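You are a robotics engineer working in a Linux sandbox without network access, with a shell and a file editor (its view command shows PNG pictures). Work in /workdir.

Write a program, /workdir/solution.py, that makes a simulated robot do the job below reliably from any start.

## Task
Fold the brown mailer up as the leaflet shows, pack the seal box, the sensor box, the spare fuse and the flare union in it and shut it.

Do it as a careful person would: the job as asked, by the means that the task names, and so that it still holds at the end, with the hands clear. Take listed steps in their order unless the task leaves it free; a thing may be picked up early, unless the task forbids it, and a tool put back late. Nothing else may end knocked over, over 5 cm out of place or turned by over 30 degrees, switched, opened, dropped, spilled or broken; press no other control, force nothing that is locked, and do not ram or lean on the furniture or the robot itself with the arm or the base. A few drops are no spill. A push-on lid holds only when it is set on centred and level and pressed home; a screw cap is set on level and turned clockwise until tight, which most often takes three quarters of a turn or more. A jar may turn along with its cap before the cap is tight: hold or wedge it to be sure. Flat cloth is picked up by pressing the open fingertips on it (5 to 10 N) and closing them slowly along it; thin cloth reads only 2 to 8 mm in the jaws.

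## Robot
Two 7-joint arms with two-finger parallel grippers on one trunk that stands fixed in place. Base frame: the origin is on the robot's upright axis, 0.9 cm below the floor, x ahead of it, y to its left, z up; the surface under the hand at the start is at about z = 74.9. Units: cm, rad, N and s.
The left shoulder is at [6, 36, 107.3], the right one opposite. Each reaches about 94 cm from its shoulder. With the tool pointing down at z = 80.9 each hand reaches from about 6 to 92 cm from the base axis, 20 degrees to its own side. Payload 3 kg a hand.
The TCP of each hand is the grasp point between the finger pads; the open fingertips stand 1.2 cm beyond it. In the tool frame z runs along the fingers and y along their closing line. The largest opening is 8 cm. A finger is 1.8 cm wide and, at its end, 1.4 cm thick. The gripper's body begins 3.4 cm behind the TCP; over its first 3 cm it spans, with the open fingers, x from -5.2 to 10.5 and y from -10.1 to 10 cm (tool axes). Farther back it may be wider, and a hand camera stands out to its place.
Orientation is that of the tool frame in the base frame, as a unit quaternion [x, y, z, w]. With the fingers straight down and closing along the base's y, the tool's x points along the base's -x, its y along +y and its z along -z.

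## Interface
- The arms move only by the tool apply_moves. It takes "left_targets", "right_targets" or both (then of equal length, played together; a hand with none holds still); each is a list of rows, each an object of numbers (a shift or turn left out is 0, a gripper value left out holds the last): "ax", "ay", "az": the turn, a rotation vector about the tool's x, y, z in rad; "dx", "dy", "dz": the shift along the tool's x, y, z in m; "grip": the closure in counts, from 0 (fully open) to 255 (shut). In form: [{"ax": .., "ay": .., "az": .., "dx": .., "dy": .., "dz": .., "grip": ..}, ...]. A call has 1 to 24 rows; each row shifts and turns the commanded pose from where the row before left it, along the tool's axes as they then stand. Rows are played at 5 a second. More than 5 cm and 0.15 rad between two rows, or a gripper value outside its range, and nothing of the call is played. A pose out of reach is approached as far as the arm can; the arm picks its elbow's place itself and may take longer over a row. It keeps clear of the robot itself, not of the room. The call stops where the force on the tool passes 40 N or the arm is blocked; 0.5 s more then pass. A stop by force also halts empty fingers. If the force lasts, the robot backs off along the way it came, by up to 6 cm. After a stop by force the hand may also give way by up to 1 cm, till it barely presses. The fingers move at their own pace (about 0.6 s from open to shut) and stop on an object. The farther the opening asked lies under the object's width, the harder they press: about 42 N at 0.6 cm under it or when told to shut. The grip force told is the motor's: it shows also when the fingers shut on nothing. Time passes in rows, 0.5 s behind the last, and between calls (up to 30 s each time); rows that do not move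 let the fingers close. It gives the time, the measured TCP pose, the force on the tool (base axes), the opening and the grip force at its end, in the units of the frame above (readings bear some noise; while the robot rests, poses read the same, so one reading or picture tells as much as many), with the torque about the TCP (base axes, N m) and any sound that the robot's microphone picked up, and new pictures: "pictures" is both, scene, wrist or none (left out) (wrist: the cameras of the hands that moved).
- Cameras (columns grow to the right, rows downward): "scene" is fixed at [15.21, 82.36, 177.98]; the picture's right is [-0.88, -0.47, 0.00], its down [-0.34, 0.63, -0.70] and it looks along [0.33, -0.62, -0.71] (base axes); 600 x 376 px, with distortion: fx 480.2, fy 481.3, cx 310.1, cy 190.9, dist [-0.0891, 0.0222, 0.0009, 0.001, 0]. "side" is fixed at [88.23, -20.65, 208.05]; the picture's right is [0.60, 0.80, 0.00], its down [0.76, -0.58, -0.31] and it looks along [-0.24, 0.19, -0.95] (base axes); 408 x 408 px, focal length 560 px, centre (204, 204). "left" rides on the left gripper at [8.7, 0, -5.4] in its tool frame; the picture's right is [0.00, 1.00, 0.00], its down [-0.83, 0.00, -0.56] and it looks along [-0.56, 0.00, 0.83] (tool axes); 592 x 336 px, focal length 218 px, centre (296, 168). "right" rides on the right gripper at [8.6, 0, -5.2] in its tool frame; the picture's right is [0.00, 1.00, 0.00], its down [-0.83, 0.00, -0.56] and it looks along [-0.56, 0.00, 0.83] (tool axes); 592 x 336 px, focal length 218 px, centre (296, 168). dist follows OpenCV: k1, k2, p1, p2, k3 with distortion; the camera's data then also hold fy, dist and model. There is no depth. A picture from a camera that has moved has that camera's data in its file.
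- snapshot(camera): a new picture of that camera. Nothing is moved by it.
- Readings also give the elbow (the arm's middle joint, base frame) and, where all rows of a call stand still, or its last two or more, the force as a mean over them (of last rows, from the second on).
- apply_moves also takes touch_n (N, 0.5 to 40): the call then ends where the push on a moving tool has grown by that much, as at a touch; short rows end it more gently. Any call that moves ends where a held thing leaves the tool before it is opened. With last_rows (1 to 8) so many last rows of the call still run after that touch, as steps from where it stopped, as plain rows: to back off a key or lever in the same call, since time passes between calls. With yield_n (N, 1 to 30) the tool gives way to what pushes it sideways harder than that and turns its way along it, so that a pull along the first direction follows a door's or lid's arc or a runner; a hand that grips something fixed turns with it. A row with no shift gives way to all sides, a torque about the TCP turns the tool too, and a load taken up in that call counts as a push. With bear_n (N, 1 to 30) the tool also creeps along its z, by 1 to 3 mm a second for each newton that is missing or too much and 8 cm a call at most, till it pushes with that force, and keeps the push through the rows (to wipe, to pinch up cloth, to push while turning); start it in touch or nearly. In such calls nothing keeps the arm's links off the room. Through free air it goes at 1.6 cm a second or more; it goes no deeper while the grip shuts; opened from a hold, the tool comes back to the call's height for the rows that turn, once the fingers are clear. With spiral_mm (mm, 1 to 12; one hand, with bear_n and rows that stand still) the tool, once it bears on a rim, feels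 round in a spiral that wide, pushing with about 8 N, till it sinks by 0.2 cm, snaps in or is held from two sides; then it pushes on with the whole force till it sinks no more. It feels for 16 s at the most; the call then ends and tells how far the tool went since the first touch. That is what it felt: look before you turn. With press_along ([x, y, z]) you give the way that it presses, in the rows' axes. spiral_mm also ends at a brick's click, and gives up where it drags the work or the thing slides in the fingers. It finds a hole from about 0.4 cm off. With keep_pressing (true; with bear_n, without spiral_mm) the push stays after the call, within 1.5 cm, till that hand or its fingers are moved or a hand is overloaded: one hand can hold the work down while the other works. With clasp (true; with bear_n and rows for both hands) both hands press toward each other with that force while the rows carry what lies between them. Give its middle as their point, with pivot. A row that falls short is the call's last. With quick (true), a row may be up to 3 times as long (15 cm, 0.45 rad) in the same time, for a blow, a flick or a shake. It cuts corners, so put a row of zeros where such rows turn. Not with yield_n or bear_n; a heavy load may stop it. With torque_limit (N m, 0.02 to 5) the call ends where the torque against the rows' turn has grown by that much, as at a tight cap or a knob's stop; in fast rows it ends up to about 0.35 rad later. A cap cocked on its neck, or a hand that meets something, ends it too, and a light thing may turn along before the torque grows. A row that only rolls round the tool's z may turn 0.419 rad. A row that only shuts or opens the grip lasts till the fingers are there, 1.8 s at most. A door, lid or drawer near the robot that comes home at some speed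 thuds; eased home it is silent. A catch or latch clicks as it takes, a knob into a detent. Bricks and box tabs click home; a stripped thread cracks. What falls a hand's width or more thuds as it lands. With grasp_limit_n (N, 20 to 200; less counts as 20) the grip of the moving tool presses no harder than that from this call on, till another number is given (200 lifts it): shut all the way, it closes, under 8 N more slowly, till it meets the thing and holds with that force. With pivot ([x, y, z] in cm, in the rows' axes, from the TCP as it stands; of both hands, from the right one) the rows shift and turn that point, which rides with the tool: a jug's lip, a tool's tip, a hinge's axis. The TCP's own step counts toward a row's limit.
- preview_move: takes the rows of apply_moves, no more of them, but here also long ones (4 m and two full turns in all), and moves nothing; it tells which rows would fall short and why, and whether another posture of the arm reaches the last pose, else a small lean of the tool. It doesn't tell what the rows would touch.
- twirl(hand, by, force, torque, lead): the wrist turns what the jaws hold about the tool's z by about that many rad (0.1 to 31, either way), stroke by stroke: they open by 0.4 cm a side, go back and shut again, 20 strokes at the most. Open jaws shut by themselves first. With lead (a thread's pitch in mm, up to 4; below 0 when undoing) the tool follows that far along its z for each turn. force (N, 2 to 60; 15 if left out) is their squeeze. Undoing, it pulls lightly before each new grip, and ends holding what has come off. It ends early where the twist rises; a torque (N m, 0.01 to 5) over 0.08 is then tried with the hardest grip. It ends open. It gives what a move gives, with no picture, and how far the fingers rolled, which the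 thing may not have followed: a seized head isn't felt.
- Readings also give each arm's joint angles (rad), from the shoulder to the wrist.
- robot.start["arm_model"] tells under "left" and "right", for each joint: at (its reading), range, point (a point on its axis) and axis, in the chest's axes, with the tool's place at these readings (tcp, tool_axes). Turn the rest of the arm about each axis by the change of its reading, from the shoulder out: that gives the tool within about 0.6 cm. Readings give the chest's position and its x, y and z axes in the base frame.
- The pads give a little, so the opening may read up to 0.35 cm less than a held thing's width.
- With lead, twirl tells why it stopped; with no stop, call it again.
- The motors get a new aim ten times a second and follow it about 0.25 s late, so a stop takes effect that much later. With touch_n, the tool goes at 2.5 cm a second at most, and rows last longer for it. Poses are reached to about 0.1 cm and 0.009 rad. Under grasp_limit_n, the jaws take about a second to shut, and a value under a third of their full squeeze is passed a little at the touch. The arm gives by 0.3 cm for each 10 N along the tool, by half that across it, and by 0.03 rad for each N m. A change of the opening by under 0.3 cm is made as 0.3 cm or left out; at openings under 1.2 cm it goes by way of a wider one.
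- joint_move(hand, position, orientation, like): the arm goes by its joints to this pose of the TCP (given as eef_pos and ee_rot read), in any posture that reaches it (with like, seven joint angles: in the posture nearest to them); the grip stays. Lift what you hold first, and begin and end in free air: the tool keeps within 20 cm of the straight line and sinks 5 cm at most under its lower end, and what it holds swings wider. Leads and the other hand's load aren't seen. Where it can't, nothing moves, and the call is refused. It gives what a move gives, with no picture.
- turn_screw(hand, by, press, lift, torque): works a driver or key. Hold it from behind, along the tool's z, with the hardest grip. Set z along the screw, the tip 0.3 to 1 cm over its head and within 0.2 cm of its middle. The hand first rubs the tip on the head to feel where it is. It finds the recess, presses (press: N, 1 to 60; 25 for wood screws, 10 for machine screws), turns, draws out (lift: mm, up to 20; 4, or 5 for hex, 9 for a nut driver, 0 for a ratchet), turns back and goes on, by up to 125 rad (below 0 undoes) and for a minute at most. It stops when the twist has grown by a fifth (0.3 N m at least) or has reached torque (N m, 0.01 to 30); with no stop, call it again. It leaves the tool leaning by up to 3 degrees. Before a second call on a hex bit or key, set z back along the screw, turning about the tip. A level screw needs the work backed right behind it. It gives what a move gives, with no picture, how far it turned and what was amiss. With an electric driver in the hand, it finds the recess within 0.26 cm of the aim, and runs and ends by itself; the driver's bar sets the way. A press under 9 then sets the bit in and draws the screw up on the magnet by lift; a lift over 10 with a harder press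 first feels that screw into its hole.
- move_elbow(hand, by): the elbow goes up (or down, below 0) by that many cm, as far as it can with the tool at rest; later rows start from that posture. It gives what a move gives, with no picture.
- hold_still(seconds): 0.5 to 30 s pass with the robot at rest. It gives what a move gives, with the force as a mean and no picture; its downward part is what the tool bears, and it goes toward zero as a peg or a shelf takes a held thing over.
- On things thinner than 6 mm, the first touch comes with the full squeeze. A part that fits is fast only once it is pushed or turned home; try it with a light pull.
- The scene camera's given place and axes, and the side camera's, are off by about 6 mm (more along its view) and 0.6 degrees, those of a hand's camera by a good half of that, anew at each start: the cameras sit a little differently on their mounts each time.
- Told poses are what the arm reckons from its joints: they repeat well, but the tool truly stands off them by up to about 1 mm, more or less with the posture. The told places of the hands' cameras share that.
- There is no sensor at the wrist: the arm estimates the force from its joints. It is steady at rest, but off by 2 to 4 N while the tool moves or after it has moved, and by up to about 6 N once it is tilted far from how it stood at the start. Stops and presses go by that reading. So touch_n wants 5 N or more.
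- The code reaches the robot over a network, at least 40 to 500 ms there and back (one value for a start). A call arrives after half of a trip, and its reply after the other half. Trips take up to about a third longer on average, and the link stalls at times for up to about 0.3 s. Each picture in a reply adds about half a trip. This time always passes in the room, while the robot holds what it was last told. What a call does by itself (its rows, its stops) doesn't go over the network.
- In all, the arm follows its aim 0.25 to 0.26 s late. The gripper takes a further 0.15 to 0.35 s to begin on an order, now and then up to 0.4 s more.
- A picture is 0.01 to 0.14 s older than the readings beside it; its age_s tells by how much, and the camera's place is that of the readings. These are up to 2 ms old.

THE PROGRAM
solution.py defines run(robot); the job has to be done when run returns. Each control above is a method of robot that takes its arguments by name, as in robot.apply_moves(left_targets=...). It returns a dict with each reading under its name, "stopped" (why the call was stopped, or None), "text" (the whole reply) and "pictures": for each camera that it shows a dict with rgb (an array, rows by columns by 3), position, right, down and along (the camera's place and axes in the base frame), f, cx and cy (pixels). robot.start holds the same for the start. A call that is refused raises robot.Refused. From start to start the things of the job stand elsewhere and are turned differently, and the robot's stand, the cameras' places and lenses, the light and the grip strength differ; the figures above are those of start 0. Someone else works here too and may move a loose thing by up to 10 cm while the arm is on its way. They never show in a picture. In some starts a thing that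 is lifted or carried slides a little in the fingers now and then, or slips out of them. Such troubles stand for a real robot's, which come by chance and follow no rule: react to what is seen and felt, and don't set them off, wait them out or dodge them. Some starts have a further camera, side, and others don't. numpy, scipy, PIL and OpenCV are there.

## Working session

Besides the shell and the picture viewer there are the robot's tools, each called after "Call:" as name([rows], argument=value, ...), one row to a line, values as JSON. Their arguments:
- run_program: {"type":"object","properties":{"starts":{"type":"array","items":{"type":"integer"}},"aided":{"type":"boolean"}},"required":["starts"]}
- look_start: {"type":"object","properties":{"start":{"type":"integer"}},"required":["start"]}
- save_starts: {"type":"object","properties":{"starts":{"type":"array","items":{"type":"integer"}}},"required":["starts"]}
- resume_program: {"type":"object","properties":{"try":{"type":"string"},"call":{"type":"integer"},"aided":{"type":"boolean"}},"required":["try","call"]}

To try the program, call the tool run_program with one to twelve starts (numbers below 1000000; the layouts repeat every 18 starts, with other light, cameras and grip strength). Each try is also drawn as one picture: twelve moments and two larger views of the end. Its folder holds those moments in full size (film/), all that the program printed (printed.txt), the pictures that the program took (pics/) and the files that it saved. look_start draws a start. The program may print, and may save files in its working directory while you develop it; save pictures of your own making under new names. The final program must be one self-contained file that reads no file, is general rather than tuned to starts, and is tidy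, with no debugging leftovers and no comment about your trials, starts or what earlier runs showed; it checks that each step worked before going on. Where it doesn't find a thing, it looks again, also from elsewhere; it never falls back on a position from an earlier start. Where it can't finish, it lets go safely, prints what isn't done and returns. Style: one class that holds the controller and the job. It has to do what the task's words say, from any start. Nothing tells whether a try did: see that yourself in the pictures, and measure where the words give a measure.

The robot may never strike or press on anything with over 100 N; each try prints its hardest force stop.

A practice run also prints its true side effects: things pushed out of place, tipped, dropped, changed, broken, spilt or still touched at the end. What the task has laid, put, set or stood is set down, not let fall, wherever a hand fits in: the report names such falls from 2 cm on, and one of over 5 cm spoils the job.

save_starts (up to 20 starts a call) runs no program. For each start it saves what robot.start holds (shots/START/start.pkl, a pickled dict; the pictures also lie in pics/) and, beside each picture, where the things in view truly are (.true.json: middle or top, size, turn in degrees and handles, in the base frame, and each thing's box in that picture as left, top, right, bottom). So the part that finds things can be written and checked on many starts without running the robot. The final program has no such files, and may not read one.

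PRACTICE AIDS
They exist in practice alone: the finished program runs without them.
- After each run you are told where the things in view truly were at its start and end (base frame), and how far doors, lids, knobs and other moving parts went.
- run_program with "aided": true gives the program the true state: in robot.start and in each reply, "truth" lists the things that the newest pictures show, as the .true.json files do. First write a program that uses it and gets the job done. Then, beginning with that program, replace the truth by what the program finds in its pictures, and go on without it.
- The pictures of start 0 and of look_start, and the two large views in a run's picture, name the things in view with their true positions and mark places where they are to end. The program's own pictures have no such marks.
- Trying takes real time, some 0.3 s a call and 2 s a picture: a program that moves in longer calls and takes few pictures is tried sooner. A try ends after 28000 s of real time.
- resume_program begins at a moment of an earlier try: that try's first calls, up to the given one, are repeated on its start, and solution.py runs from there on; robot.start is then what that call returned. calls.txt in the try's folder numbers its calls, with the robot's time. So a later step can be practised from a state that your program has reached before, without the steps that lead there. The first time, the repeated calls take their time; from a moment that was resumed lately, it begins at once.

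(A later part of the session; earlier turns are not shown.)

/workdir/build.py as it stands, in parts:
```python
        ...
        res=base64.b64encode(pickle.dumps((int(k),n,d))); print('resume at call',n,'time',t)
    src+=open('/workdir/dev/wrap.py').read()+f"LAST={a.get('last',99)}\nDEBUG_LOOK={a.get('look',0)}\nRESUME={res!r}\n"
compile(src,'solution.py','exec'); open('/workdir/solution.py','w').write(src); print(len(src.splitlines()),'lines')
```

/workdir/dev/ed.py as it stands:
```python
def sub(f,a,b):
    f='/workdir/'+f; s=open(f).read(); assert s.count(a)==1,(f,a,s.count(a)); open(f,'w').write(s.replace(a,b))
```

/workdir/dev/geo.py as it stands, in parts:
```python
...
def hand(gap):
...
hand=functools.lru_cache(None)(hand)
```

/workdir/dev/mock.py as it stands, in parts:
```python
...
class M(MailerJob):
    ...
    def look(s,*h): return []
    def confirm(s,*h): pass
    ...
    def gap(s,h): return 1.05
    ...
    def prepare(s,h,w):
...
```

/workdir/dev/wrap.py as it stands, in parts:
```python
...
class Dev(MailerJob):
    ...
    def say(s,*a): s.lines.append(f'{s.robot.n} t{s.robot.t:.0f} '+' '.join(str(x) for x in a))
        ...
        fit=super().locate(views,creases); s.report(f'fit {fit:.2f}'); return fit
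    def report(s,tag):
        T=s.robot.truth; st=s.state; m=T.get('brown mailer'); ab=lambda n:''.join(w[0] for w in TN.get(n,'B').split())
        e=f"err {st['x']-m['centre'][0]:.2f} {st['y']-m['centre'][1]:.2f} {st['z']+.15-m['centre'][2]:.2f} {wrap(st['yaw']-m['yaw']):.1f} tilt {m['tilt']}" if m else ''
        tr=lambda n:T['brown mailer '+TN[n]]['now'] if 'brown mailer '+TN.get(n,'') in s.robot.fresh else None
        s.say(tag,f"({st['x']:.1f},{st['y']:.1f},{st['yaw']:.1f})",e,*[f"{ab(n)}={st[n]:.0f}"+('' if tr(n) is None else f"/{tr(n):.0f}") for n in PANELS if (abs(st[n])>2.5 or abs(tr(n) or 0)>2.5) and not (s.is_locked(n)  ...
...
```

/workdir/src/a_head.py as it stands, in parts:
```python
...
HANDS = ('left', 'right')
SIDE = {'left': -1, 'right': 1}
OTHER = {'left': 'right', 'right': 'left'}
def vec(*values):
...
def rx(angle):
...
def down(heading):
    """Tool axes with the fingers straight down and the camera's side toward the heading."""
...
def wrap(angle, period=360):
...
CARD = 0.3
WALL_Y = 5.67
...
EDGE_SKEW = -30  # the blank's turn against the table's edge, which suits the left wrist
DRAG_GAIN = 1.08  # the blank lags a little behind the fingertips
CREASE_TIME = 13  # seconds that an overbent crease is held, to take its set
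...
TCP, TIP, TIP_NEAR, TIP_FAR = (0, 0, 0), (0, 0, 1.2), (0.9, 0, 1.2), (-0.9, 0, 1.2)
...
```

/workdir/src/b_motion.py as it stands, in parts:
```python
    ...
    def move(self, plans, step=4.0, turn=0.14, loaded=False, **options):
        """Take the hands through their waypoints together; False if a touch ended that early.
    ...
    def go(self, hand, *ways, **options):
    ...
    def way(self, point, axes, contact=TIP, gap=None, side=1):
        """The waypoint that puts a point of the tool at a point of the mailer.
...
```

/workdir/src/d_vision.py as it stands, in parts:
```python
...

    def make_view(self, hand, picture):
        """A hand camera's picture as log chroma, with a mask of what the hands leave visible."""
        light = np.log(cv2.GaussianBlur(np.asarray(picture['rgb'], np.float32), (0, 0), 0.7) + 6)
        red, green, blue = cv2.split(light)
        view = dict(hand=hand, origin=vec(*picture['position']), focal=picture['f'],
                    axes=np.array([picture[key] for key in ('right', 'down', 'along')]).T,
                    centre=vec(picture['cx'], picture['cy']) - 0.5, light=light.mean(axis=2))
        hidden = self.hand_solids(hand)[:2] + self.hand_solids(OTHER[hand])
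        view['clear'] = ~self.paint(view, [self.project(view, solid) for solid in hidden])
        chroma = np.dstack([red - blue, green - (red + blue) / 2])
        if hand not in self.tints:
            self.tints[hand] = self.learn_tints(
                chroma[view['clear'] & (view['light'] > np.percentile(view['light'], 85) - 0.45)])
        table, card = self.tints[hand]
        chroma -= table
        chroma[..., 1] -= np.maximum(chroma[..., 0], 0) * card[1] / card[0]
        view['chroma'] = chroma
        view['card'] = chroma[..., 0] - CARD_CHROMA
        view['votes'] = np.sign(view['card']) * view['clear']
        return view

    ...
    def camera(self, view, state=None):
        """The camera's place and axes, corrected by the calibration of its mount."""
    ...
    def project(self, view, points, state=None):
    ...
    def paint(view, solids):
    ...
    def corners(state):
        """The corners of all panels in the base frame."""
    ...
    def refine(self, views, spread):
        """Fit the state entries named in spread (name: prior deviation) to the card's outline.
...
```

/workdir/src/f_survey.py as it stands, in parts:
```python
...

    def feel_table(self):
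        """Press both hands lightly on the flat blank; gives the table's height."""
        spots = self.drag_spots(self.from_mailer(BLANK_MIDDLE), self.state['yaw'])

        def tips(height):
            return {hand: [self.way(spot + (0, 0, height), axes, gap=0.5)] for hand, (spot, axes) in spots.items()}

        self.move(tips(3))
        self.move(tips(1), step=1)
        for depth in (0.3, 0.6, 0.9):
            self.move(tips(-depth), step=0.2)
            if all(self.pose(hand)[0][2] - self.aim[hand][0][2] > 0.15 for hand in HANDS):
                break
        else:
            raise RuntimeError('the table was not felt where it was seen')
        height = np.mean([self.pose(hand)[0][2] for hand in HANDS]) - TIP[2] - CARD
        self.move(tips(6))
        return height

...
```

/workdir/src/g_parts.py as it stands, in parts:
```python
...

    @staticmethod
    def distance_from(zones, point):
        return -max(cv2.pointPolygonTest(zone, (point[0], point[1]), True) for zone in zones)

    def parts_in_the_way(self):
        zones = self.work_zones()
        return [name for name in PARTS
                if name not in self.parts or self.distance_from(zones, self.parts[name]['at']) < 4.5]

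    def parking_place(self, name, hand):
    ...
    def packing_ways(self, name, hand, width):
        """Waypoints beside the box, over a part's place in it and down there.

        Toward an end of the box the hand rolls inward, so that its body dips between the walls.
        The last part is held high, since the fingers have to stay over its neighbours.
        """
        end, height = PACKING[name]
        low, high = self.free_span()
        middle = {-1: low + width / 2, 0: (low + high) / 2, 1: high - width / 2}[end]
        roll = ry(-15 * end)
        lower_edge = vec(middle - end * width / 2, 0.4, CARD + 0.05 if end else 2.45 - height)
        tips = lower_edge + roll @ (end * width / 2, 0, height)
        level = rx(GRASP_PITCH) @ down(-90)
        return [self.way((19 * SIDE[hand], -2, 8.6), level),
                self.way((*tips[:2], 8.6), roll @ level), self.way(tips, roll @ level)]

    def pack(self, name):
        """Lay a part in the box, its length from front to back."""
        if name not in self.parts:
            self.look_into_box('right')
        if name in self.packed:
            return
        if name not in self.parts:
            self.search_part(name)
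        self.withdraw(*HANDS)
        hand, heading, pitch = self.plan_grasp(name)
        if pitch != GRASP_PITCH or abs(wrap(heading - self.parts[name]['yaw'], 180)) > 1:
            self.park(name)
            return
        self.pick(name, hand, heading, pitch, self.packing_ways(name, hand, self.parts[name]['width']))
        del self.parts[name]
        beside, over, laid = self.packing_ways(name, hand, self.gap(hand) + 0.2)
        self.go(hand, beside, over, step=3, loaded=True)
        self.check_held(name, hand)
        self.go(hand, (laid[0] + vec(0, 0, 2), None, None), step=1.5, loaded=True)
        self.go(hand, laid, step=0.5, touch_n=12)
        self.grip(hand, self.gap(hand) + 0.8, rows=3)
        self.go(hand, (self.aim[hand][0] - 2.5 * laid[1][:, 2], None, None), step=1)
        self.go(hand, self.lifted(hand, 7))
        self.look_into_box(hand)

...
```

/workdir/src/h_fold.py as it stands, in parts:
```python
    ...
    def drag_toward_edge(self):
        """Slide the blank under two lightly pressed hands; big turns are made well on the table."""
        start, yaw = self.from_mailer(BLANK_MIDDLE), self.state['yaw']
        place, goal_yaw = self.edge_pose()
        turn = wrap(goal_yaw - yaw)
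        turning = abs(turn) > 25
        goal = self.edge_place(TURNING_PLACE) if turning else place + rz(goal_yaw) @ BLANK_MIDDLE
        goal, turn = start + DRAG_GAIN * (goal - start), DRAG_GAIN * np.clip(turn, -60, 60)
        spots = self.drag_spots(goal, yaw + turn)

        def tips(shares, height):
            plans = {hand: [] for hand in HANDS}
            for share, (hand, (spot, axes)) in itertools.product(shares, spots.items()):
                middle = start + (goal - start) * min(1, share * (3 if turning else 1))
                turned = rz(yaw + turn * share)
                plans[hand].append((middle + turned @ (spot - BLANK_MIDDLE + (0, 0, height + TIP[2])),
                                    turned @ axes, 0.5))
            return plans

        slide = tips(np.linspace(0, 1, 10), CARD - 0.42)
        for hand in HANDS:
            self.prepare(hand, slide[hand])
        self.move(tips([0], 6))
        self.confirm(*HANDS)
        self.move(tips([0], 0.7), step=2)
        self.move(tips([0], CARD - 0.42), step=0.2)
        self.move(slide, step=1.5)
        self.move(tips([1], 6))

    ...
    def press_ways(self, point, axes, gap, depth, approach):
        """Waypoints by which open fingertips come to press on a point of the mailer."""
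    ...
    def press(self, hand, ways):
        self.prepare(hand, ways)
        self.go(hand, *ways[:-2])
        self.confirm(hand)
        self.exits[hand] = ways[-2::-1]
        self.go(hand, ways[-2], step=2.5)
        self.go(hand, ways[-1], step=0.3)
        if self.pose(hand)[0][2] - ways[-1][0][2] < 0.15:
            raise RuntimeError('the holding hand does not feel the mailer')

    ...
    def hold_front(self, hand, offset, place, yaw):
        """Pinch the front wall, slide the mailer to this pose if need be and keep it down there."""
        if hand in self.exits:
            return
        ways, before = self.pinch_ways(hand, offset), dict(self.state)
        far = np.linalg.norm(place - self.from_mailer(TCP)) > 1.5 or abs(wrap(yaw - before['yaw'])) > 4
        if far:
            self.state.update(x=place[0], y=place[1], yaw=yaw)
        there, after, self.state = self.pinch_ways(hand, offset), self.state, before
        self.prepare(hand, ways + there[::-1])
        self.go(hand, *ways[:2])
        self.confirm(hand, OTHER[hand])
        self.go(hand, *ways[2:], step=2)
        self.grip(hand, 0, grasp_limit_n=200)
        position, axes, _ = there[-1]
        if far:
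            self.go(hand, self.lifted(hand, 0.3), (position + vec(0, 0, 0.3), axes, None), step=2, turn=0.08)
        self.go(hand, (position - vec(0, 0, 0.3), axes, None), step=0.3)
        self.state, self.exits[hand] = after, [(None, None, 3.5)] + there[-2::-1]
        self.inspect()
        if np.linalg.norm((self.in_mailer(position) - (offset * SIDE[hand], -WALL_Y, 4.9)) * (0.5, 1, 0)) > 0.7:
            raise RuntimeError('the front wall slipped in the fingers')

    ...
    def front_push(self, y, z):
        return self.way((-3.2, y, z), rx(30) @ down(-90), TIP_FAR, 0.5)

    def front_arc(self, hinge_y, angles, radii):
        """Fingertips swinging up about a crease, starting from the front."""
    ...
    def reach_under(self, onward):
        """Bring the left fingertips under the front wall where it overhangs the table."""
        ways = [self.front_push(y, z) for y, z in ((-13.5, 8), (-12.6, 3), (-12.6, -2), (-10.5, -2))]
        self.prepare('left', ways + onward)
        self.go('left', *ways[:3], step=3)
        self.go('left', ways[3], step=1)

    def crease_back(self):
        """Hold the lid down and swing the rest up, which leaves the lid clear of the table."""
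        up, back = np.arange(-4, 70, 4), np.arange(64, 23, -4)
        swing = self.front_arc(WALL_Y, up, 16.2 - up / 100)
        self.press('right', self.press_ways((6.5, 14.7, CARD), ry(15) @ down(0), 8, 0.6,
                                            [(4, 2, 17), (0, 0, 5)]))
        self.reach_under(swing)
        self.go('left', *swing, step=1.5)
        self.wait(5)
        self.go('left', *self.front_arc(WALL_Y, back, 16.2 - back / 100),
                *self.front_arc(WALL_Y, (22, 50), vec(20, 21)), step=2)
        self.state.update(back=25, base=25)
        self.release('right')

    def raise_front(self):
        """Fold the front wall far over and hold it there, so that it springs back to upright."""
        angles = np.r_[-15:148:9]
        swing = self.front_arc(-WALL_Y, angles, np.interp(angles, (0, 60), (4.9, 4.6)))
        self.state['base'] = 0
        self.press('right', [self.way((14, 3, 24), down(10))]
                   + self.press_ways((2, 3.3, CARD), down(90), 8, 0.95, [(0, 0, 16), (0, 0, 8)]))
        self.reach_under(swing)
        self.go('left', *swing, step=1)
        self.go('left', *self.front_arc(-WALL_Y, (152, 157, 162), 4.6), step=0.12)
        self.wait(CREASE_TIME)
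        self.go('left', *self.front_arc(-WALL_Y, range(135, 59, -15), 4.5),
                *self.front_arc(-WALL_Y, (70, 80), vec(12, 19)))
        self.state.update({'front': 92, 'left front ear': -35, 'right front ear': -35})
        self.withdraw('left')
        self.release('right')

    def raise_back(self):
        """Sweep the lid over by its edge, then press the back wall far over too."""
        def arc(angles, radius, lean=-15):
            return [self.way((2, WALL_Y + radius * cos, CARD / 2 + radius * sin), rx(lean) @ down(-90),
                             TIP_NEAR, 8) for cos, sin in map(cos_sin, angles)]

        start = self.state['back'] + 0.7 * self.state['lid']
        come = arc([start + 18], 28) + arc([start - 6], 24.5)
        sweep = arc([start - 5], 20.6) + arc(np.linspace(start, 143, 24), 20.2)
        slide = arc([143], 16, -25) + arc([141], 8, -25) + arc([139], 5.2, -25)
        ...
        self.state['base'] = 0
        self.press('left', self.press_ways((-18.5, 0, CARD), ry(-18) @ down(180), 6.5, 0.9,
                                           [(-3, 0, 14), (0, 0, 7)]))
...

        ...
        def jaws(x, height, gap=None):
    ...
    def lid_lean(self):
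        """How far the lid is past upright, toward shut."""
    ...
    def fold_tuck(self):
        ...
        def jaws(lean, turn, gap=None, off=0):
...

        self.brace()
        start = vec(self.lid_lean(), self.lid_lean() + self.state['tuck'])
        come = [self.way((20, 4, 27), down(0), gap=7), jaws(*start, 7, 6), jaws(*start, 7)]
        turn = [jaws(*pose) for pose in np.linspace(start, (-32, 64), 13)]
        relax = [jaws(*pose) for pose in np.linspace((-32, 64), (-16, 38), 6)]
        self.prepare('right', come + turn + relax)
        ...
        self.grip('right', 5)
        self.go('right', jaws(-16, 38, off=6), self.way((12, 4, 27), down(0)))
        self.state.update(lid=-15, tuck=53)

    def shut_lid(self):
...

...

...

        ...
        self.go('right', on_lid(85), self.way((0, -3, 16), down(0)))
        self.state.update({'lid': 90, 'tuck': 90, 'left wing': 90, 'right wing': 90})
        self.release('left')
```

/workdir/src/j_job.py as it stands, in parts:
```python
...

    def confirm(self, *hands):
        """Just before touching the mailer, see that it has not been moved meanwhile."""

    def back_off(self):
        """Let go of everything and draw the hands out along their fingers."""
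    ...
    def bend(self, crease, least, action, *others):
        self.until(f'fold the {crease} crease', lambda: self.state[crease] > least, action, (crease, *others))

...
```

View /workdir/v/a.png

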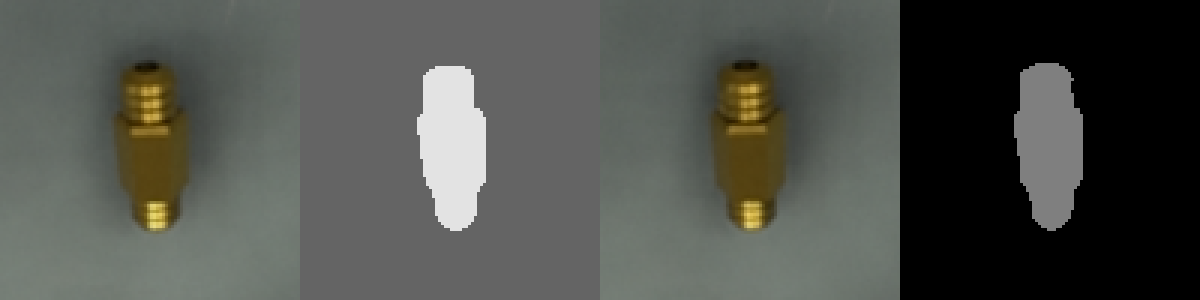

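```bash
cd /workdir/dev && python - <<'E'
from ed import sub
f='src/d_vision.py'
sub(f,"""        view['clear'] = ~self.paint(view, [self.project(view, solid) for solid in hidden])
""","""        hidden = [self.cut_at_lens(view, solid) for solid in hidden]
        view['clear'] = ~self.paint(view, [self.project(view, solid) for solid in hidden if len(solid)])
""")
sub(f,"""    def make_view(""","""    @staticmethod
    def cut_at_lens(view, solid):
        \"\"\"The piece of a convex solid that lies in front of the camera.\"\"\"
        depth = (solid - view['origin']) @ view['axes'][:, 2] - 2
        cuts = [solid[a] + (solid[b] - solid[a]) * depth[a] / (depth[a] - depth[b])
                for a in np.flatnonzero(depth > 0) for b in np.flatnonzero(depth <= 0)]
        return np.array([*solid[depth > 0], *cuts])

    def make_view(""")
f='src/h_fold.py'
sub(f,"""        slide = tips(np.linspace(0, 1, 10), CARD - 0.42)
""","""        slide = tips(np.linspace(0, 1, 10), CARD - DRAG_DEPTH)
""")
sub(f,"""        self.confirm(*HANDS)
        self.move(tips([0], 0.7), step=2)
        self.move(tips([0], CARD - 0.42), step=0.2)
        self.move(slide, step=1.5)
""","""        self.confirm()
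        self.move(tips([0], 0.7), step=2)
        self.move(tips([0], CARD - DRAG_DEPTH), step=0.2)
        self.move(slide, step=0.6)
""")
sub('src/a_head.py',"DRAG_GAIN = 1.08 ","DRAG_DEPTH = 0.33  # how far the fingertips aim into the card, for a light press\nDRAG_GAIN = 1.08 ")
sub(f,"self.confirm(hand)\n","self.confirm()\n")
sub(f,"self.confirm(hand, OTHER[hand])\n","self.confirm()\n")
sub(f,"""        return self.way((-3.2, y, z), rx(30) @ down(-90), TIP_FAR, 0.5)
""","""        \"\"\"The pushing hand stands steep near the trunk and leans back as it nears the holding hand.\"\"\"
        return self.way((-3.2, y, z), rx(np.interp(y, (-10.5, -5), (15, 30))) @ down(-90), TIP_FAR, 0.5)
""")
sub(f,"""((-13.5, 8), (-12.6, 3), (-12.6, -2), (-10.5, -2))]
        self.prepare('left', ways + onward)
        self.go('left', *ways[:3], step=3)
        self.go('left', ways[3], step=1)
""","""((-13, 8), (-12.3, 3), (-12.3, -2), (-11, -2), (-10.9, -0.9))]
        self.prepare('left', ways + onward)
        self.go('left', *ways[:3], step=3)
        self.go('left', *ways[3:], step=0.6)
""")
sub(f,"""        up, back = np.arange(-4, 70, 4), np.arange(64, 23, -4)
        swing = self.front_arc(WALL_Y, up, 16.2 - up / 100)
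""","""        angles = np.arange(0, 70, 4)
        swing = self.front_arc(WALL_Y, angles, np.interp(angles, (0, 25, 70), (16.45, 15.95, 15.5)))
""")
sub(f,"""        self.go('left', *self.front_arc(WALL_Y, back, 16.2 - back / 100),
                *self.front_arc(WALL_Y, (22, 50), vec(20, 21)), step=2)
""","""        self.go('left', *swing[:5:-1], *self.front_arc(WALL_Y, (22, 50), vec(20, 21)), step=2)
""")
sub(f,"angles = np.r_[-15:148:9]","angles = np.arange(3, 148, 9)")
sub(f,"start = vec(self.lid_lean(), self.lid_lean() + self.state['tuck'])","start = vec(self.lid_lean(), max(self.lid_lean() + self.state['tuck'], 0))")
sub(f,"""        relax = [jaws(*pose) for pose in np.linspace((-32, 64), (-16, 38), 6)]""","""        relax = [jaws(*pose) for pose in np.linspace((-32, 64), (-20, 34), 6)]""")
sub(f,"jaws(-16, 38, off=6)","jaws(-20, 34, off=6)")
sub(f,"self.state.update(lid=-15, tuck=53)","self.state.update(lid=-20, tuck=53)")
f='src/j_job.py'
sub(f,"""    def confirm(self, *hands):
        \"\"\"Just before touching the mailer, see that it has not been moved meanwhile.\"\"\"

""","")
sub('src/f_survey.py',"""    def feel_table(self):""","""    def confirm(self):
        \"\"\"Just before touching the mailer, see that it has not been moved meanwhile.\"\"\"
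        expected, base = dict(self.state), self.corners(self.state)[:8]
        fit = self.refine(self.look(*HANDS), dict(x=1.0, y=1.0, yaw=3.0))
        shift, self.state = abs(self.corners(self.state)[:8] - base).max(), expected
        if fit < 0.5 or shift > 0.6:
            raise RuntimeError('the mailer is not where it was')

    def feel_table(self):""")
sub('src/h_fold.py',"""        self.state['base'] = 0
        self.press('right', [self.way""","""        self.press('right', [self.way""")
sub('src/h_fold.py',"""        self.state['base'] = 0
        self.press('left', self.press_ways((-18.5""","""        self.press('left', self.press_ways((-18.5""")
sub('src/h_fold.py',"""self.state.update({'front': 92,""","""self.state.update({'base': 0, 'front': 92,""")
sub('src/f_survey.py',"""        self.move(tips(3))
""","""        self.move(tips(4))
        self.confirm()
""")
f='src/g_parts.py'
sub(f,"""        return [self.way((19 * SIDE[hand], -2, 8.6), level),
                self.way((*tips[:2], 8.6), roll @ level), self.way(tips, roll @ level)]""","""        return [self.way((17 * SIDE[hand], -1, height + 3.2), level), self.way((15 * SIDE[hand], -1, 8.6), level),
                self.way((*tips[:2], 8.6), roll @ level), self.way(tips, roll @ level)]""")
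sub(f,"""        beside, over, laid = self.packing_ways(name, hand, self.gap(hand) + 0.2)
        self.go(hand, beside, over, step=3, loaded=True)""","""        *carry, laid = self.packing_ways(name, hand, self.gap(hand) + 0.2)
        self.go(hand, *carry, step=3, loaded=True)""")
f='dev/wrap.py'
sub(f,"""    def report(s,tag):""","""    def refine(s,views,spread):
        b=s.corners(s.state)[:8]; fit=super().refine(views,spread)
        if spread.get('x')==1.0: s.say('  confirm',round(fit,2),round(abs(s.corners(s.state)[:8]-b).max(),2))
        return fit
    def report(s,tag):""")
E
python mock.py 0.4 0 1 5 6 13 16 2>&1 | sed 's/ \[[a-z]* [-0-9,]* . [0-9]* p8\]//g; s/The mailer is folded.*//' | cut -c1-160; cd ..; python build.py look=1 resume=036_start3:20
```

```text
0:
   miss set() {'reach_under': 18.7, 'raise_front': 12.1, 'fold_back_ear': 18.6, 'roll_side': 17.2, 'lock_side': 17.2, 'open_lid': 18.1, 'shut_lid': 17.7} sim 80
1: pick(r) 0.40/q-0.7
   miss set() {'reach_under': 18.7, 'raise_front': 12.1, 'fold_back_ear': 18.6, 'roll_side': 17.2, 'lock_side': 17.2, 'open_lid': 18.1, 'shut_lid': 17.7, 'relea
5: fold_back_ear(r) 0.37/q1.5 fold_back_ear(l) 0.38/q1.5
   miss set() {'reach_under': 18.7, 'raise_front': 12.1, 'fold_back_ear': 18.6, 'roll_side': 17.2, 'lock_side': 17.2, 'open_lid': 18.1, 'shut_lid': 17.7} sim 75
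6:
   miss set() {'reach_under': 18.7, 'raise_front': 12.1, 'fold_back_ear': 18.6, 'roll_side': 17.2, 'lock_side': 17.2, 'open_lid': 18.1, 'shut_lid': 17.7, 'relea
13:
   miss set() {'reach_under': 18.7, 'raise_front': 12.1, 'fold_back_ear': 18.6, 'roll_side': 17.2, 'lock_side': 17.2, 'open_lid': 18.1, 'shut_lid': 17.7, 'relea
16: fold_back_ear(r) 0.39/q1.6
   miss set() {'reach_under': 18.7, 'raise_front': 12.1, 'fold_back_ear': 18.6, 'roll_side': 17.2, 'lock_side': 17.2, 'open_lid': 18.1, 'shut_lid': 17.7, 'relea
resume at call 394 time 821.4
1471 lines
```

```bash
cd /workdir && python build.py look=1 && cat > dev/sum.py <<'E'
"""condensed view of run logs: sum.py RUN [starts]"""
import sys,glob,re
for d in sorted(glob.glob(f'/workdir/runs/{sys.argv[1]}*')):
    if sys.argv[2:] and d.split('start')[1] not in sys.argv[2:]: continue
    try: L=open(d+'/log.txt').read().splitlines()
    except OSError: continue
    print('#####',d[14:],L[-1]); cf=[]; F=[]; res=[]; last=None; step=''
    for l in L:
        w=l.split()
        if w[2]=='confirm': cf.append((float(w[3]),float(w[4]),w[0]))
        elif w[2]=='==':
            if last and 'fold the' in step:
                n=step.split('fold the ')[1].replace(' crease',''); k={'front':'fw','back':'bw','tuck':'tf','left wing':'llw','right wing':'rlw'}.get(n) or ''.join(x[0] for x in n.split())
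                res+=re.findall(rf' ({k}=\S+)',last)
            step=l
        elif w[2]=='fit':
            last=l; e=[abs(float(x)) for x in w[6:10]] if 'err' in w else [0]*4
            bad=[m[0] for m in re.finditer(r'\w+=(-?\d+)/(-?\d+)',l) if abs(int(m[1])-int(m[2]))>6]
            if float(w[3])<.75 or (max(e[:2])>.3 and 'B=' not in l) or e[3]>1.3 or bad: print(' '.join(w[:12]),*bad)
        elif w[2]=='!!': print(l[:220].replace('RuntimeError: ','').replace('(the readings are from after the stop); the commanded pose is now the measured one','').replace(', approached as far as the arm can',''))
        elif 'Fmax' in w:
            i=w.index('Fmax'); f=max(int(w[i+1]),int(w[i+2]))
            if f>(8 if w[2] in('pick','pack','park') else 27) and w[2]!='roll_side': F.append(f'{w[2]}:{f}')
    print('  ',*res,'| end',*(last or '').split()[12:],'| F',*F,'| confirm',min(cf,default=0),max(cf,key=lambda c:c[1],default=0))
E
```

```text
1471 lines
```

Call:
run_program(starts=[0,2,5,16], aided=true)

```text
start 0: the program ran to its end; ended at 955 s after 488 calls; force stops 1, the hardest at 40 N; side effects: none; picture: runs/037_start0/film.png
truly, at the start (base frame, cm): brown mailer middle [43.8, -5.4, 75.0], turned -80.0 degrees; seal box middle [59.6, 18.1, 75.8], turned 28.0 degrees; brown mailer inside top [44.2, -5.3, 75.2], turned -80.0 degrees; sensor box middle [56.8, 30.5, 75.8], turned -178.0 degrees; spare fuse middle [64.4, -35.0, 76.1], turned -64.0 degrees; flare union middle [60.7, -22.6, 75.8], turned 119.0 degrees; brown mailer right back ear middle [54.2, -15.8, 75.0], turned to 0.0 degrees (shut 90.0, open 0.0); brown mailer right inner wall middle [47.1, -24.4, 75.0], turned to 0.0 degrees (shut 90.0, open 0.0); brown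 mailer right wall top middle [46.5, -21.3, 75.0], turned to 0.0 degrees (shut 90.0, open 0.0); brown mailer right outer wall middle [46.0, -18.0, 75.0], turned to -0.0 degrees (shut 90.0, open 0.0); brown mailer right lid wing middle [62.5, -13.2, 75.0], turned to 0.0 degrees (shut 90.0, open 0.0); brown mailer left back ear middle [50.1, 7.8, 75.0], turned to 0.0 degrees (shut 90.0, open 0.0); brown mailer back wall middle [52.3, -4.0, 75.0], turned to -0.0 degrees (shut 90.0, open 0.0); brown mailer left lid wing middle [58.9, 8.2, 75.0], turned to 0.0 degrees (shut 90.0, open 0.0); brown mailer right front ear middle [37.5, -18.6, 75.0], turned to -0.0 degrees (shut 90.0, open 0.0); brown mailer left inner wall middle [40.6, 13.6, 75.0], turned to 0.0 degrees (shut 90.0, open 0.0)
truly, at the end (base frame, cm): brown mailer middle [57.5, -1.9, 75.0], turned -85.0 degrees; seal box middle [57.0, 3.3, 76.1], turned 5.0 degrees; brown mailer inside top [57.9, -1.9, 75.2], turned -85.0 degrees; sensor box middle [57.9, -4.6, 76.1], turned -173.0 degrees; spare fuse middle [57.3, -0.9, 76.4], turned 6.0 degrees; flare union middle [58.7, -7.7, 76.1], turned -173.0 degrees; brown mailer right lid wing middle [58.0, -10.4, 82.4], turned to 94.7 degrees (shut 90.0, open 0.0); brown mailer right wall top middle [58.4, -11.4, 80.9], turned to 90.2 degrees (shut 90.0, open 0.0); brown mailer left lid wing middle [56.4, 6.6, 82.4], turned to 94.6 degrees (shut 90.0, open 0.0); brown mailer left wall top middle [56.6, 7.6, 80.9], turned to 89.8 degrees (shut 90.0, open 0.0); brown mailer tuck flap middle [51.5, -2.5, 86.9], turned to 43.7 degrees (shut 90.0, open 0.0); brown mailer right outer wall middle [58.4, -11.7, 78.0], turned to 89.5 degrees (shut 90.0, open 0.0); brown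 mailer right inner wall middle [58.3, -11.0, 78.0], turned to 89.1 degrees (shut 90.0, open 0.0); brown mailer left outer wall middle [56.5, 7.9, 78.0], turned to 89.5 degrees (shut 90.0, open 0.0); brown mailer right back ear middle [61.5, -11.1, 77.8], turned to 89.5 degrees (shut 90.0, open 0.0); brown mailer left inner wall middle [56.6, 7.2, 78.0], turned to 89.6 degrees (shut 90.0, open 0.0)
truly, parts that move: brown mailer right back ear turns from 90 (shut) to 0 (open) degrees: 0 at the start, -53.3 to 152.7 on the way, 89.5 at the end; brown mailer right inner wall turns from 90 (shut) to 0 (open) degrees: 0 at the start, 0 to 105.9 on the way, 89.1 at the end; brown mailer right wall top turns from 90 (shut) to 0 (open) degrees: 0 at the start, 0 to 99.1 on the way, 90.2 at the end; brown mailer right outer wall turns from 90 (shut) to 0 (open) degrees: -0 at the start, -0 to 90.4 on the way, 89.5 at the end; brown mailer right lid wing turns from 90 (shut) to 0 (open) degrees: 0 at the start, 0 to 172 on the way, 94.7 at the end; brown mailer left back ear turns from 90 (shut) to 0 (open) degrees: 0 at the start, -53.3 to 153.4 on the way, 89.5 at the end; brown mailer back wall turns from 90 (shut) to 0 (open) degrees: -0 at the start, -0 to 154.5 on the way, 90.9 at the end; brown mailer left lid wing turns from 90 (shut) to 0 (open) degrees: 0 at the start, 0 to 172 on the way, 94.6 at the end
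While trying to fold the lid crease: stopped in row 8 (left hand): the force on the tool passed its limit at 40 N (the readings are from after the stop); the commanded pose is now the measured one
Stopped: could not fold the lid crease. Not done: shutting it.

start 2: the program ran to its end; ended at 176 s after 144 calls; force stops 0; side effects: none; picture: runs/037_start2/film.png
truly, at the start (base frame, cm): brown mailer middle [65.0, 10.3, 74.9], turned 62.0 degrees; seal box middle [47.2, 38.8, 75.7], turned -83.0 degrees; brown mailer inside top [64.6, 10.4, 75.1], turned 62.0 degrees; sensor box middle [66.3, 49.9, 75.7], turned -21.0 degrees; spare fuse middle [65.0, -21.3, 76.0], turned 27.0 degrees; flare union middle [42.9, -22.8, 75.7], turned -54.0 degrees; brown mailer right lid wing middle [54.8, 27.8, 74.9], turned to 0.0 degrees (shut 90.0, open 0.0); brown mailer right back ear middle [63.0, 24.8, 74.9], turned to 0.0 degrees (shut 90.0, open 0.0); brown mailer right inner wall middle [73.9, 27.4, 74.9], turned to 0.0 degrees (shut 90.0, open 0.0); brown mailer right wall top middle [72.4, 24.5, 74.9], turned to 0.0 degrees (shut 90.0, open 0.0); brown mailer right outer wall middle [70.9, 21.6, 74.9], turned to -0.0 degrees (shut 90.0, open 0.0); brown mailer left inner wall middle [56.0, -6.9, 74.9], turned to 0.0 degrees (shut 90.0, open 0.0); brown mailer lid middle [49.9, 18.2, 74.9], turned to -0.0 degrees (shut 90.0, open 0.0); brown mailer left front ear middle [66.9, -4.3, 74.9], turned to -0.0 degrees (shut 90.0, open 0.0); brown mailer tuck flap middle [42.7, 21.9, 74.9], turned to -0.0 degrees (shut 90.0, open 0.0); brown mailer left wall top middle [57.5, -4.0, 74.9], turned to 0.0 degrees (shut 90.0, open 0.0)
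truly, at the end (base frame, cm): brown mailer middle [56.3, 1.8, 74.9], turned 176.0 degrees; seal box middle [47.2, 38.8, 75.7], turned -83.0 degrees; brown mailer inside top [56.3, 1.4, 75.1], turned 176.0 degrees; sensor box middle [66.3, 49.9, 75.7], turned -21.0 degrees; spare fuse middle [64.7, -34.5, 76.0], turned 0.0 degrees; flare union middle [53.2, -41.7, 75.7], turned 0.0 degrees; brown mailer right lid wing middle [44.3, -14.5, 74.9], turned to 0.0 degrees (shut 90.0, open 0.0); brown mailer right front ear middle [45.0, 11.1, 74.9], turned to 0.0 degrees (shut 90.0, open 0.0); brown mailer tuck flap middle [54.6, -23.3, 74.9], turned to 0.0 degrees (shut 90.0, open 0.0); brown mailer lid middle [55.1, -15.2, 74.9], turned to 0.0 degrees (shut 90.0, open 0.0); brown mailer front wall middle [56.9, 10.3, 74.9], turned to 0.0 degrees (shut 90.0, open 0.0); brown mailer right back ear middle [43.8, -5.8, 74.9], turned to 0.0 degrees (shut 90.0, open 0.0); brown mailer right outer wall middle [43.6, 2.7, 74.9], turned to 0.0 degrees (shut 90.0, open 0.0); brown mailer right wall top middle [40.3, 2.9, 74.9], turned to 0.1 degrees (shut 90.0, open 0.0); brown mailer right inner wall middle [37.1, 3.1, 74.9], turned to 0.0 degrees (shut 90.0, open 0.0); brown mailer back wall middle [55.7, -6.8, 74.9], turned to -0.0 degrees (shut 90.0, open 0.0)
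truly, parts that move: brown mailer right lid wing turns from 90 (shut) to 0 (open) degrees: 0 at the start, 0 to 0 on the way, 0 at the end; brown mailer right back ear turns from 90 (shut) to 0 (open) degrees: 0 at the start, 0 to 0 on the way, 0 at the end; brown mailer right inner wall turns from 90 (shut) to 0 (open) degrees: 0 at the start, 0 to 0.1 on the way, 0 at the end; brown mailer right wall top turns from 90 (shut) to 0 (open) degrees: 0 at the start, 0 to 0.1 on the way, 0.1 at the end; brown mailer right outer wall turns from 90 (shut) to 0 (open) degrees: -0 at the start, -0 to -0 on the way, 0 at the end; brown mailer left inner wall turns from 90 (shut) to 0 (open) degrees: 0 at the start, 0 to 0.1 on the way, 0 at the end; brown mailer lid turns from 90 (shut) to 0 (open) degrees: -0 at the start, -0 to -0 on the way, 0 at the end; brown mailer left front ear turns from 90 (shut) to 0 (open) degrees: -0 at the start, -0 to -0 on the way, 0 at the end
While trying to bring the blank to the edge: the mailer does not look as it should
While trying to bring the blank to the edge: the mailer does not look as it should
While trying to bring the blank to the edge: the mailer does not look as it should
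While trying to bring the blank to the edge: the mailer does not look as it should
While trying to bring the blank to the edge: the mailer does not look as it should
While trying to bring the blank to the edge: the mailer does not look as it should
While trying to bring the blank to the edge: the mailer does not look as it should
While trying to bring the blank to the edge: the mailer does not look as it should
Stopped: could not bring the blank to the edge. Not done: folding the mailer, packing it, shutting it.

start 5: the program ran to its end; ended at 862 s after 450 calls; force stops 0; side effects: none; picture: runs/037_start5/film.png
truly, at the start (base frame, cm): brown mailer middle [63.0, -6.2, 74.3], turned -131.0 degrees; seal box middle [79.9, 16.4, 75.0], turned -108.0 degrees; brown mailer inside top [63.3, -6.5, 74.5], turned -131.0 degrees; sensor box middle [60.1, 16.1, 75.0], turned 144.0 degrees; spare fuse middle [54.9, -34.6, 75.4], turned -84.0 degrees; flare union middle [70.9, -35.7, 75.2], turned -146.0 degrees; brown mailer right inner wall middle [50.2, -20.7, 74.3], turned to 0.0 degrees (shut 90.0, open 0.0); brown mailer right wall top middle [52.3, -18.3, 74.3], turned to 0.0 degrees (shut 90.0, open 0.0); brown mailer right outer wall middle [54.5, -15.8, 74.3], turned to -0.0 degrees (shut 90.0, open 0.0); brown mailer right back ear middle [61.4, -20.8, 74.3], turned to 0.0 degrees (shut 90.0, open 0.0); brown mailer right front ear middle [48.7, -9.6, 74.3], turned to -0.0 degrees (shut 90.0, open 0.0); brown mailer left front ear middle [64.6, 8.4, 74.3], turned to -0.0 degrees (shut 90.0, open 0.0); brown mailer right lid wing middle [68.6, -25.7, 74.3], turned to 0.0 degrees (shut 90.0, open 0.0); brown mailer front wall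 middle [56.5, -0.5, 74.3], turned to 0.0 degrees (shut 90.0, open 0.0); brown mailer left outer wall middle [71.4, 3.4, 74.3], turned to -0.0 degrees (shut 90.0, open 0.0); brown mailer left wall top middle [73.6, 5.9, 74.3], turned to 0.0 degrees (shut 90.0, open 0.0)
truly, at the end (base frame, cm): brown mailer middle [57.1, -1.9, 74.3], turned -88.0 degrees; seal box middle [57.3, 3.2, 75.3], turned -177.0 degrees; brown mailer inside top [57.5, -1.9, 74.5], turned -88.0 degrees; sensor box middle [57.5, -4.8, 75.3], turned -178.0 degrees; spare fuse middle [57.1, -0.9, 75.7], turned 2.0 degrees; flare union middle [57.5, -8.3, 75.5], turned -177.0 degrees; brown mailer right lid wing middle [57.1, -10.5, 81.7], turned to 94.9 degrees (shut 90.0, open 0.0); brown mailer right wall top middle [57.4, -11.4, 80.2], turned to 87.5 degrees (shut 90.0, open 0.0); brown mailer left lid wing middle [56.5, 6.5, 81.7], turned to 95.8 degrees (shut 90.0, open 0.0); brown mailer left wall top middle [56.7, 7.6, 80.2], turned to 89.2 degrees (shut 90.0, open 0.0); brown mailer tuck flap middle [51.1, -2.1, 86.1], turned to 45.4 degrees (shut 90.0, open 0.0); brown mailer right outer wall middle [57.4, -11.8, 77.3], turned to 89.5 degrees (shut 90.0, open 0.0); brown mailer right front ear middle [54.3, -11.5, 77.1], turned to 89.5 degrees (shut 90.0, open 0.0); brown mailer right inner wall middle [57.4, -11.1, 77.4], turned to 91.8 degrees (shut 90.0, open 0.0); brown mailer right back ear middle [60.5, -11.3, 77.1], turned to 89.5 degrees (shut 90.0, open 0.0); brown mailer left outer wall middle [56.7, 7.9, 77.3], turned to 89.5 degrees (shut 90.0, open 0.0)
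truly, parts that move: brown mailer right inner wall turns from 90 (shut) to 0 (open) degrees: 0 at the start, -0.1 to 109.6 on the way, 91.8 at the end; brown mailer right wall top turns from 90 (shut) to 0 (open) degrees: 0 at the start, -0.1 to 99.1 on the way, 87.5 at the end; brown mailer right outer wall turns from 90 (shut) to 0 (open) degrees: -0 at the start, -0 to 90.3 on the way, 89.5 at the end; brown mailer right back ear turns from 90 (shut) to 0 (open) degrees: 0 at the start, -53 to 150.4 on the way, 89.5 at the end; brown mailer right front ear turns from 90 (shut) to 0 (open) degrees: -0 at the start, -67.1 to 149.6 on the way, 89.5 at the end; brown mailer left front ear turns from 90 (shut) to 0 (open) degrees: -0 at the start, -64.4 to 152.2 on the way, 89.5 at the end; brown mailer right lid wing turns from 90 (shut) to 0 (open) degrees: 0 at the start, 0 to 172 on the way, 94.9 at the end; brown mailer front wall turns from 90 (shut) to 0 (open) degrees: 0 at the start, 0 to 157.4 on the way, 90.7 at the end
While trying to fold the lid crease: the mailer is not where it was
Stopped: could not fold the lid crease. Not done: shutting it.

start 16: the program ran to its end; ended at 192 s after 136 calls; force stops 0; side effects: none; picture: runs/037_start16/film.png
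truly, at the start (base frame, cm): brown mailer middle [57.0, 19.2, 73.7], turned -134.0 degrees; seal box middle [46.0, 37.6, 74.4], turned -149.0 degrees; brown mailer inside top [57.3, 19.0, 73.8], turned -134.0 degrees; sensor box middle [41.5, 49.0, 74.5], turned 46.0 degrees; spare fuse middle [79.2, -9.0, 74.7], turned 109.0 degrees; flare union middle [68.9, -9.9, 74.5], turned 175.0 degrees; brown mailer left front ear middle [59.3, 33.7, 73.7], turned to -0.0 degrees (shut 90.0, open 0.0); brown mailer right inner wall middle [43.6, 5.4, 73.7], turned to 0.0 degrees (shut 90.0, open 0.0); brown mailer right back ear middle [54.8, 4.7, 73.7], turned to 0.0 degrees (shut 90.0, open 0.0); brown mailer front wall middle [50.8, 25.2, 73.7], turned to 0.0 degrees (shut 90.0, open 0.0); brown mailer right lid wing middle [61.8, -0.5, 73.7], turned to 0.0 degrees (shut 90.0, open 0.0); brown mailer right wall top middle [45.8, 7.7, 73.7], turned to 0.0 degrees (shut 90.0, open 0.0); brown mailer right outer wall middle [48.1, 10.0, 73.7], turned to -0.0 degrees (shut 90.0, open 0.0); brown mailer left outer wall middle [65.9, 28.4, 73.7], turned to -0.0 degrees (shut 90.0, open 0.0); brown mailer left wall top middle [68.2, 30.8, 73.7], turned to 0.0 degrees (shut 90.0, open 0.0); brown mailer left inner wall middle [70.4, 33.1, 73.7], turned to 0.0 degrees (shut 90.0, open 0.0)
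truly, at the end (base frame, cm): brown mailer middle [54.1, 3.4, 73.7], turned -110.0 degrees; seal box middle [46.0, 37.6, 74.4], turned -149.0 degrees; brown mailer inside top [54.5, 3.3, 73.8], turned -110.0 degrees; sensor box middle [41.5, 49.0, 74.5], turned 46.0 degrees; spare fuse middle [76.1, -29.0, 74.7], turned 180.0 degrees; flare union middle [64.4, -32.6, 74.5], turned 180.0 degrees; brown mailer right wall top middle [48.7, -11.7, 73.7], turned to 0.0 degrees (shut 90.0, open 0.0); brown mailer right outer wall middle [49.8, -8.6, 73.7], turned to 0.0 degrees (shut 90.0, open 0.0); brown mailer right inner wall middle [47.6, -14.8, 73.7], turned to 0.0 degrees (shut 90.0, open 0.0); brown mailer right front ear middle [42.1, -5.0, 73.7], turned to 0.0 degrees (shut 90.0, open 0.0); brown mailer right back ear middle [58.0, -10.7, 73.7], turned to 0.0 degrees (shut 90.0, open 0.0); brown mailer left front ear middle [50.2, 17.5, 73.7], turned to 0.0 degrees (shut 90.0, open 0.0); brown mailer left inner wall middle [60.6, 21.6, 73.7], turned to 0.0 degrees (shut 90.0, open 0.0); brown mailer front wall middle [46.0, 6.3, 73.7], turned to 0.0 degrees (shut 90.0, open 0.0); brown mailer left wall top middle [59.5, 18.5, 73.7], turned to -0.0 degrees (shut 90.0, open 0.0); brown mailer back wall middle [62.2, 0.5, 73.7], turned to -0.0 degrees (shut 90.0, open 0.0)
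truly, parts that move: brown mailer left front ear turns from 90 (shut) to 0 (open) degrees: -0 at the start, -0 to -0 on the way, 0 at the end; brown mailer right inner wall turns from 90 (shut) to 0 (open) degrees: 0 at the start, 0 to 0 on the way, 0 at the end; brown mailer right back ear turns from 90 (shut) to 0 (open) degrees: 0 at the start, 0 to 0 on the way, 0 at the end; brown mailer front wall turns from 90 (shut) to 0 (open) degrees: 0 at the start, 0 to 0 on the way, 0 at the end; brown mailer right lid wing turns from 90 (shut) to 0 (open) degrees: 0 at the start, 0 to 0 on the way, 0 at the end; brown mailer right wall top turns from 90 (shut) to 0 (open) degrees: 0 at the start, 0 to 0 on the way, 0 at the end; brown mailer right outer wall turns from 90 (shut) to 0 (open) degrees: -0 at the start, -0 to -0 on the way, 0 at the end; brown mailer left outer wall turns from 90 (shut) to 0 (open) degrees: -0 at the start, -0 to -0 on the way, 0 at the end
While trying to bring the blank to the edge: the mailer does not look as it should
While trying to bring the blank to the edge: the mailer does not look as it should
While trying to bring the blank to the edge: the mailer does not look as it should
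While trying to bring the blank to the edge: the mailer does not look as it should
While trying to bring the blank to the edge: the mailer does not look as it should
While trying to bring the blank to the edge: the mailer does not look as it should
While trying to bring the blank to the edge: the mailer does not look as it should
While trying to bring the blank to the edge: the mailer does not look as it should
While trying to bring the blank to the edge: the mailer does not look as it should
Stopped: could not bring the blank to the edge. Not done: folding the mailer, packing it, shutting it.
```

```bash
cd /workdir && python dev/sum.py 037 0 5; grep -A30 "fold the tuck" runs/037_start5/log.txt | cut -c1-170; python dev/sum.py 037 16 | head -5
```

```text
##### 037_start0 488 t953 real 1366 cpu 16
396 t761 fit 0.74 (54.1,-1.2,-90.1) err -0.24 0.00 0.05 0.9 tilt 0
428 t840 fit 0.92 (54.3,-1.1,-91.1) err -0.13 0.08 0.05 -0.1 tilt 0 tf=62/53
429 t840 fit 0.93 (54.3,-1.1,-91.2) err -0.12 0.08 0.05 -0.2 tilt 0 tf=62/53
435 t862 !! stopped in row 8 (left hand): the force on the tool passed its limit at 40 N  ['shut_lid:1313']
453 t882 fit 0.97 (55.7,-1.4,-90.7) err -0.22 -0.04 0.05 0.3 tilt 0 fw=83/91
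466 t913 fit 0.68 (56.4,-1.6,-88.0) err -0.18 -0.01 0.05 -0.0 tilt 0 tf=90/44
473 t922 fit 0.69 (56.4,-1.7,-87.8) err -0.24 -0.10 0.05 0.2 tilt 0 fw=80/91 tf=90/44
486 t953 fit 0.66 (56.7,-1.9,-84.6) err -0.76 -0.02 0.05 0.4 tilt 0 tf=90/44
486 t953 !! could not fold the lid crease ['run:1383', 'shut_box:1377', 'bend:1351']
   bw=32 fw=95 bw=96/93 rbe=90 rfe=90/89 lbe=90 lfe=91/90 llw=99 rlw=99 tf=62/53 | end B=4 fw=70 bw=88 l=61 tf=90/44 llw=90/95 rlw=90/95 | F raise_front:30 raise_back:28 lock_side:36 lock_side:37 | confirm (0.51, 0.05, '470') (0.74, 0.23, '392')
##### 037_start5 450 t862 real 1253 cpu 15
121 t192 fit 0.87 (54.0,1.1,-129.2) err -0.66 0.42 -2.65 -0.2 tilt 28 fw=112/94 lfe=-45/-36 rfe=32/-38
123 t192 fit 0.88 (54.1,1.1,-129.1) err -0.65 0.42 -2.65 -0.1 tilt 28 fw=111/94 lfe=-45/-36 rfe=32/-38
143 t251 fit 0.70 (54.1,1.0,-130.2) err -0.22 -0.07 0.05 -0.2 tilt 0 fw=111/93 lfe=-44/-36
155 t266 fit 0.96 (57.5,-1.3,-89.7) err -0.14 0.05 0.05 0.3 tilt 0 rfe=32/-38
164 t302 fit 0.94 (57.5,-1.5,-89.8) err -0.15 -0.10 0.05 0.2 tilt 0 rfe=32/-38
358 t676 fit 1.00 (56.9,-1.3,-89.9) err -0.34 0.11 0.05 -0.9 tilt 0
416 t810 fit 0.73 (56.3,-1.7,-90.5) err -0.20 0.02 0.05 0.5 tilt 0 tf=90/47
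423 t817 fit 0.74 (56.4,-1.7,-90.7) err -0.15 -0.04 0.05 0.3 tilt 0 tf=90/47
436 t848 fit 0.71 (56.9,-1.9,-87.7) err -0.19 0.00 0.05 0.3 tilt 0 tf=89/45
440 t853 !! the mailer is not where it was ['shut_lid:1301', 'brace:1264', 'press:991', 'confirm:646']
448 t862 fit 0.71 (56.9,-1.9,-87.7) err -0.20 -0.01 0.05 0.3 tilt 0 tf=90/45
448 t862 !! could not fold the lid crease ['run:1383', 'shut_box:1377', 'bend:1351']
   bw=32 fw=112/94 bw=94 rbe=90 rfe=90/88 lbe=89 lfe=91/90 llw=104 rlw=105 tf=52/53 | end fw=87 bw=92 l=55 tf=90/45 llw=90/96 rlw=90/95 | F lock_side:29 lock_side:29 shut_lid:31 | confirm (0.49, 0.16, '440') (0.64, 0.38, '149')
380 t725 == step 20 fold the tuck crease
383 t728 fit 0.96 (56.7,-1.5,-89.6) err -0.11 -0.08 0.05 0.4 tilt 0 fw=87 bw=92 l=-20 tf=-5/-1 llw=98/96 rlw=98/95
387 t735   confirm 0.6 0.27
390 t738 fit 1.00 (56.7,-1.5,-89.6) err -0.10 -0.11 0.05 0.4 tilt 0 fw=87/90 bw=92/90 l=-20/-21 tf=-5/-1 llw=98/96 rlw=98
399 t770   fold_tuck Fmax 15 8
401 t773 fit 0.97 (56.8,-1.6,-89.3) err -0.10 -0.06 0.05 0.7 tilt 0 fw=87/90 bw=92/90 l=-18/-19 tf=52/53 llw=98/96 rlw=98
401 t773 == step 21 fold the lid crease
402 t773 fit 0.98 (56.8,-1.6,-89.4) err -0.07 -0.07 0.05 0.6 tilt 0 fw=87/90 bw=92/90 l=-18/-19 tf=52/53 llw=98/96 rlw=98
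413 t806   shut_lid Fmax 13 31
416 t810 fit 0.73 (56.3,-1.7,-90.5) err -0.20 0.02 0.05 0.5 tilt 0 fw=86 bw=92 l=54 tf=90/47 llw=90/96 rlw=90/95
420 t815   confirm 0.55 0.23
423 t817 fit 0.74 (56.4,-1.7,-90.7) err -0.15 -0.04 0.05 0.3 tilt 0 fw=86/91 bw=92/91 l=53/53 tf=90/47 llw=90/96 rlw=90
433 t845   shut_lid Fmax 14 20
436 t848 fit 0.71 (56.9,-1.9,-87.7) err -0.19 0.00 0.05 0.3 tilt 0 fw=85 bw=92 l=55 tf=89/45 llw=90/96 rlw=90/95
440 t853   confirm 0.49 0.16
440 t853   shut_lid Fmax 3 2
440 t853 !! RuntimeError: the mailer is not where it was ['shut_lid:1301', 'brace:1264', 'press:991', 'confirm:646']
442 t853 at failure (56.9,-1.9,-87.7) err -0.19 0.00 0.05 0.3 tilt 0 fw=85/91 bw=92/91 l=55/54 tf=89/45 llw=90/96 rlw=90
448 t862 fit 0.71 (56.9,-1.9,-87.7) err -0.20 -0.01 0.05 0.3 tilt 0 fw=87 bw=92 l=55 tf=90/45 llw=90/96 rlw=90/95
448 t862 !! RuntimeError: could not fold the lid crease ['run:1383', 'shut_box:1377', 'bend:1351']
450 t862 at failure (56.9,-1.9,-87.7) err -0.20 -0.01 0.05 0.3 tilt 0 fw=87 bw=92 l=55 tf=90/45 llw=90/96 rlw=90/95
450 t862 real 1253 cpu 15
##### 037_start16 136 t188 real 143 cpu 9
65 t116 fit 0.10 (59.2,9.6,-131.7) err 5.08 6.17 -0.03 -21.7 tilt 0
68 t118 fit 0.09 (59.2,9.6,-131.8) err 5.07 6.22 -0.03 -21.8 tilt 0
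68 t118 !! the mailer does not look as it should ['inspect:637']
73 t124 fit 0.09 (59.2,9.6,-131.7) err 5.10 6.18 -0.03 -21.7 tilt 0
```

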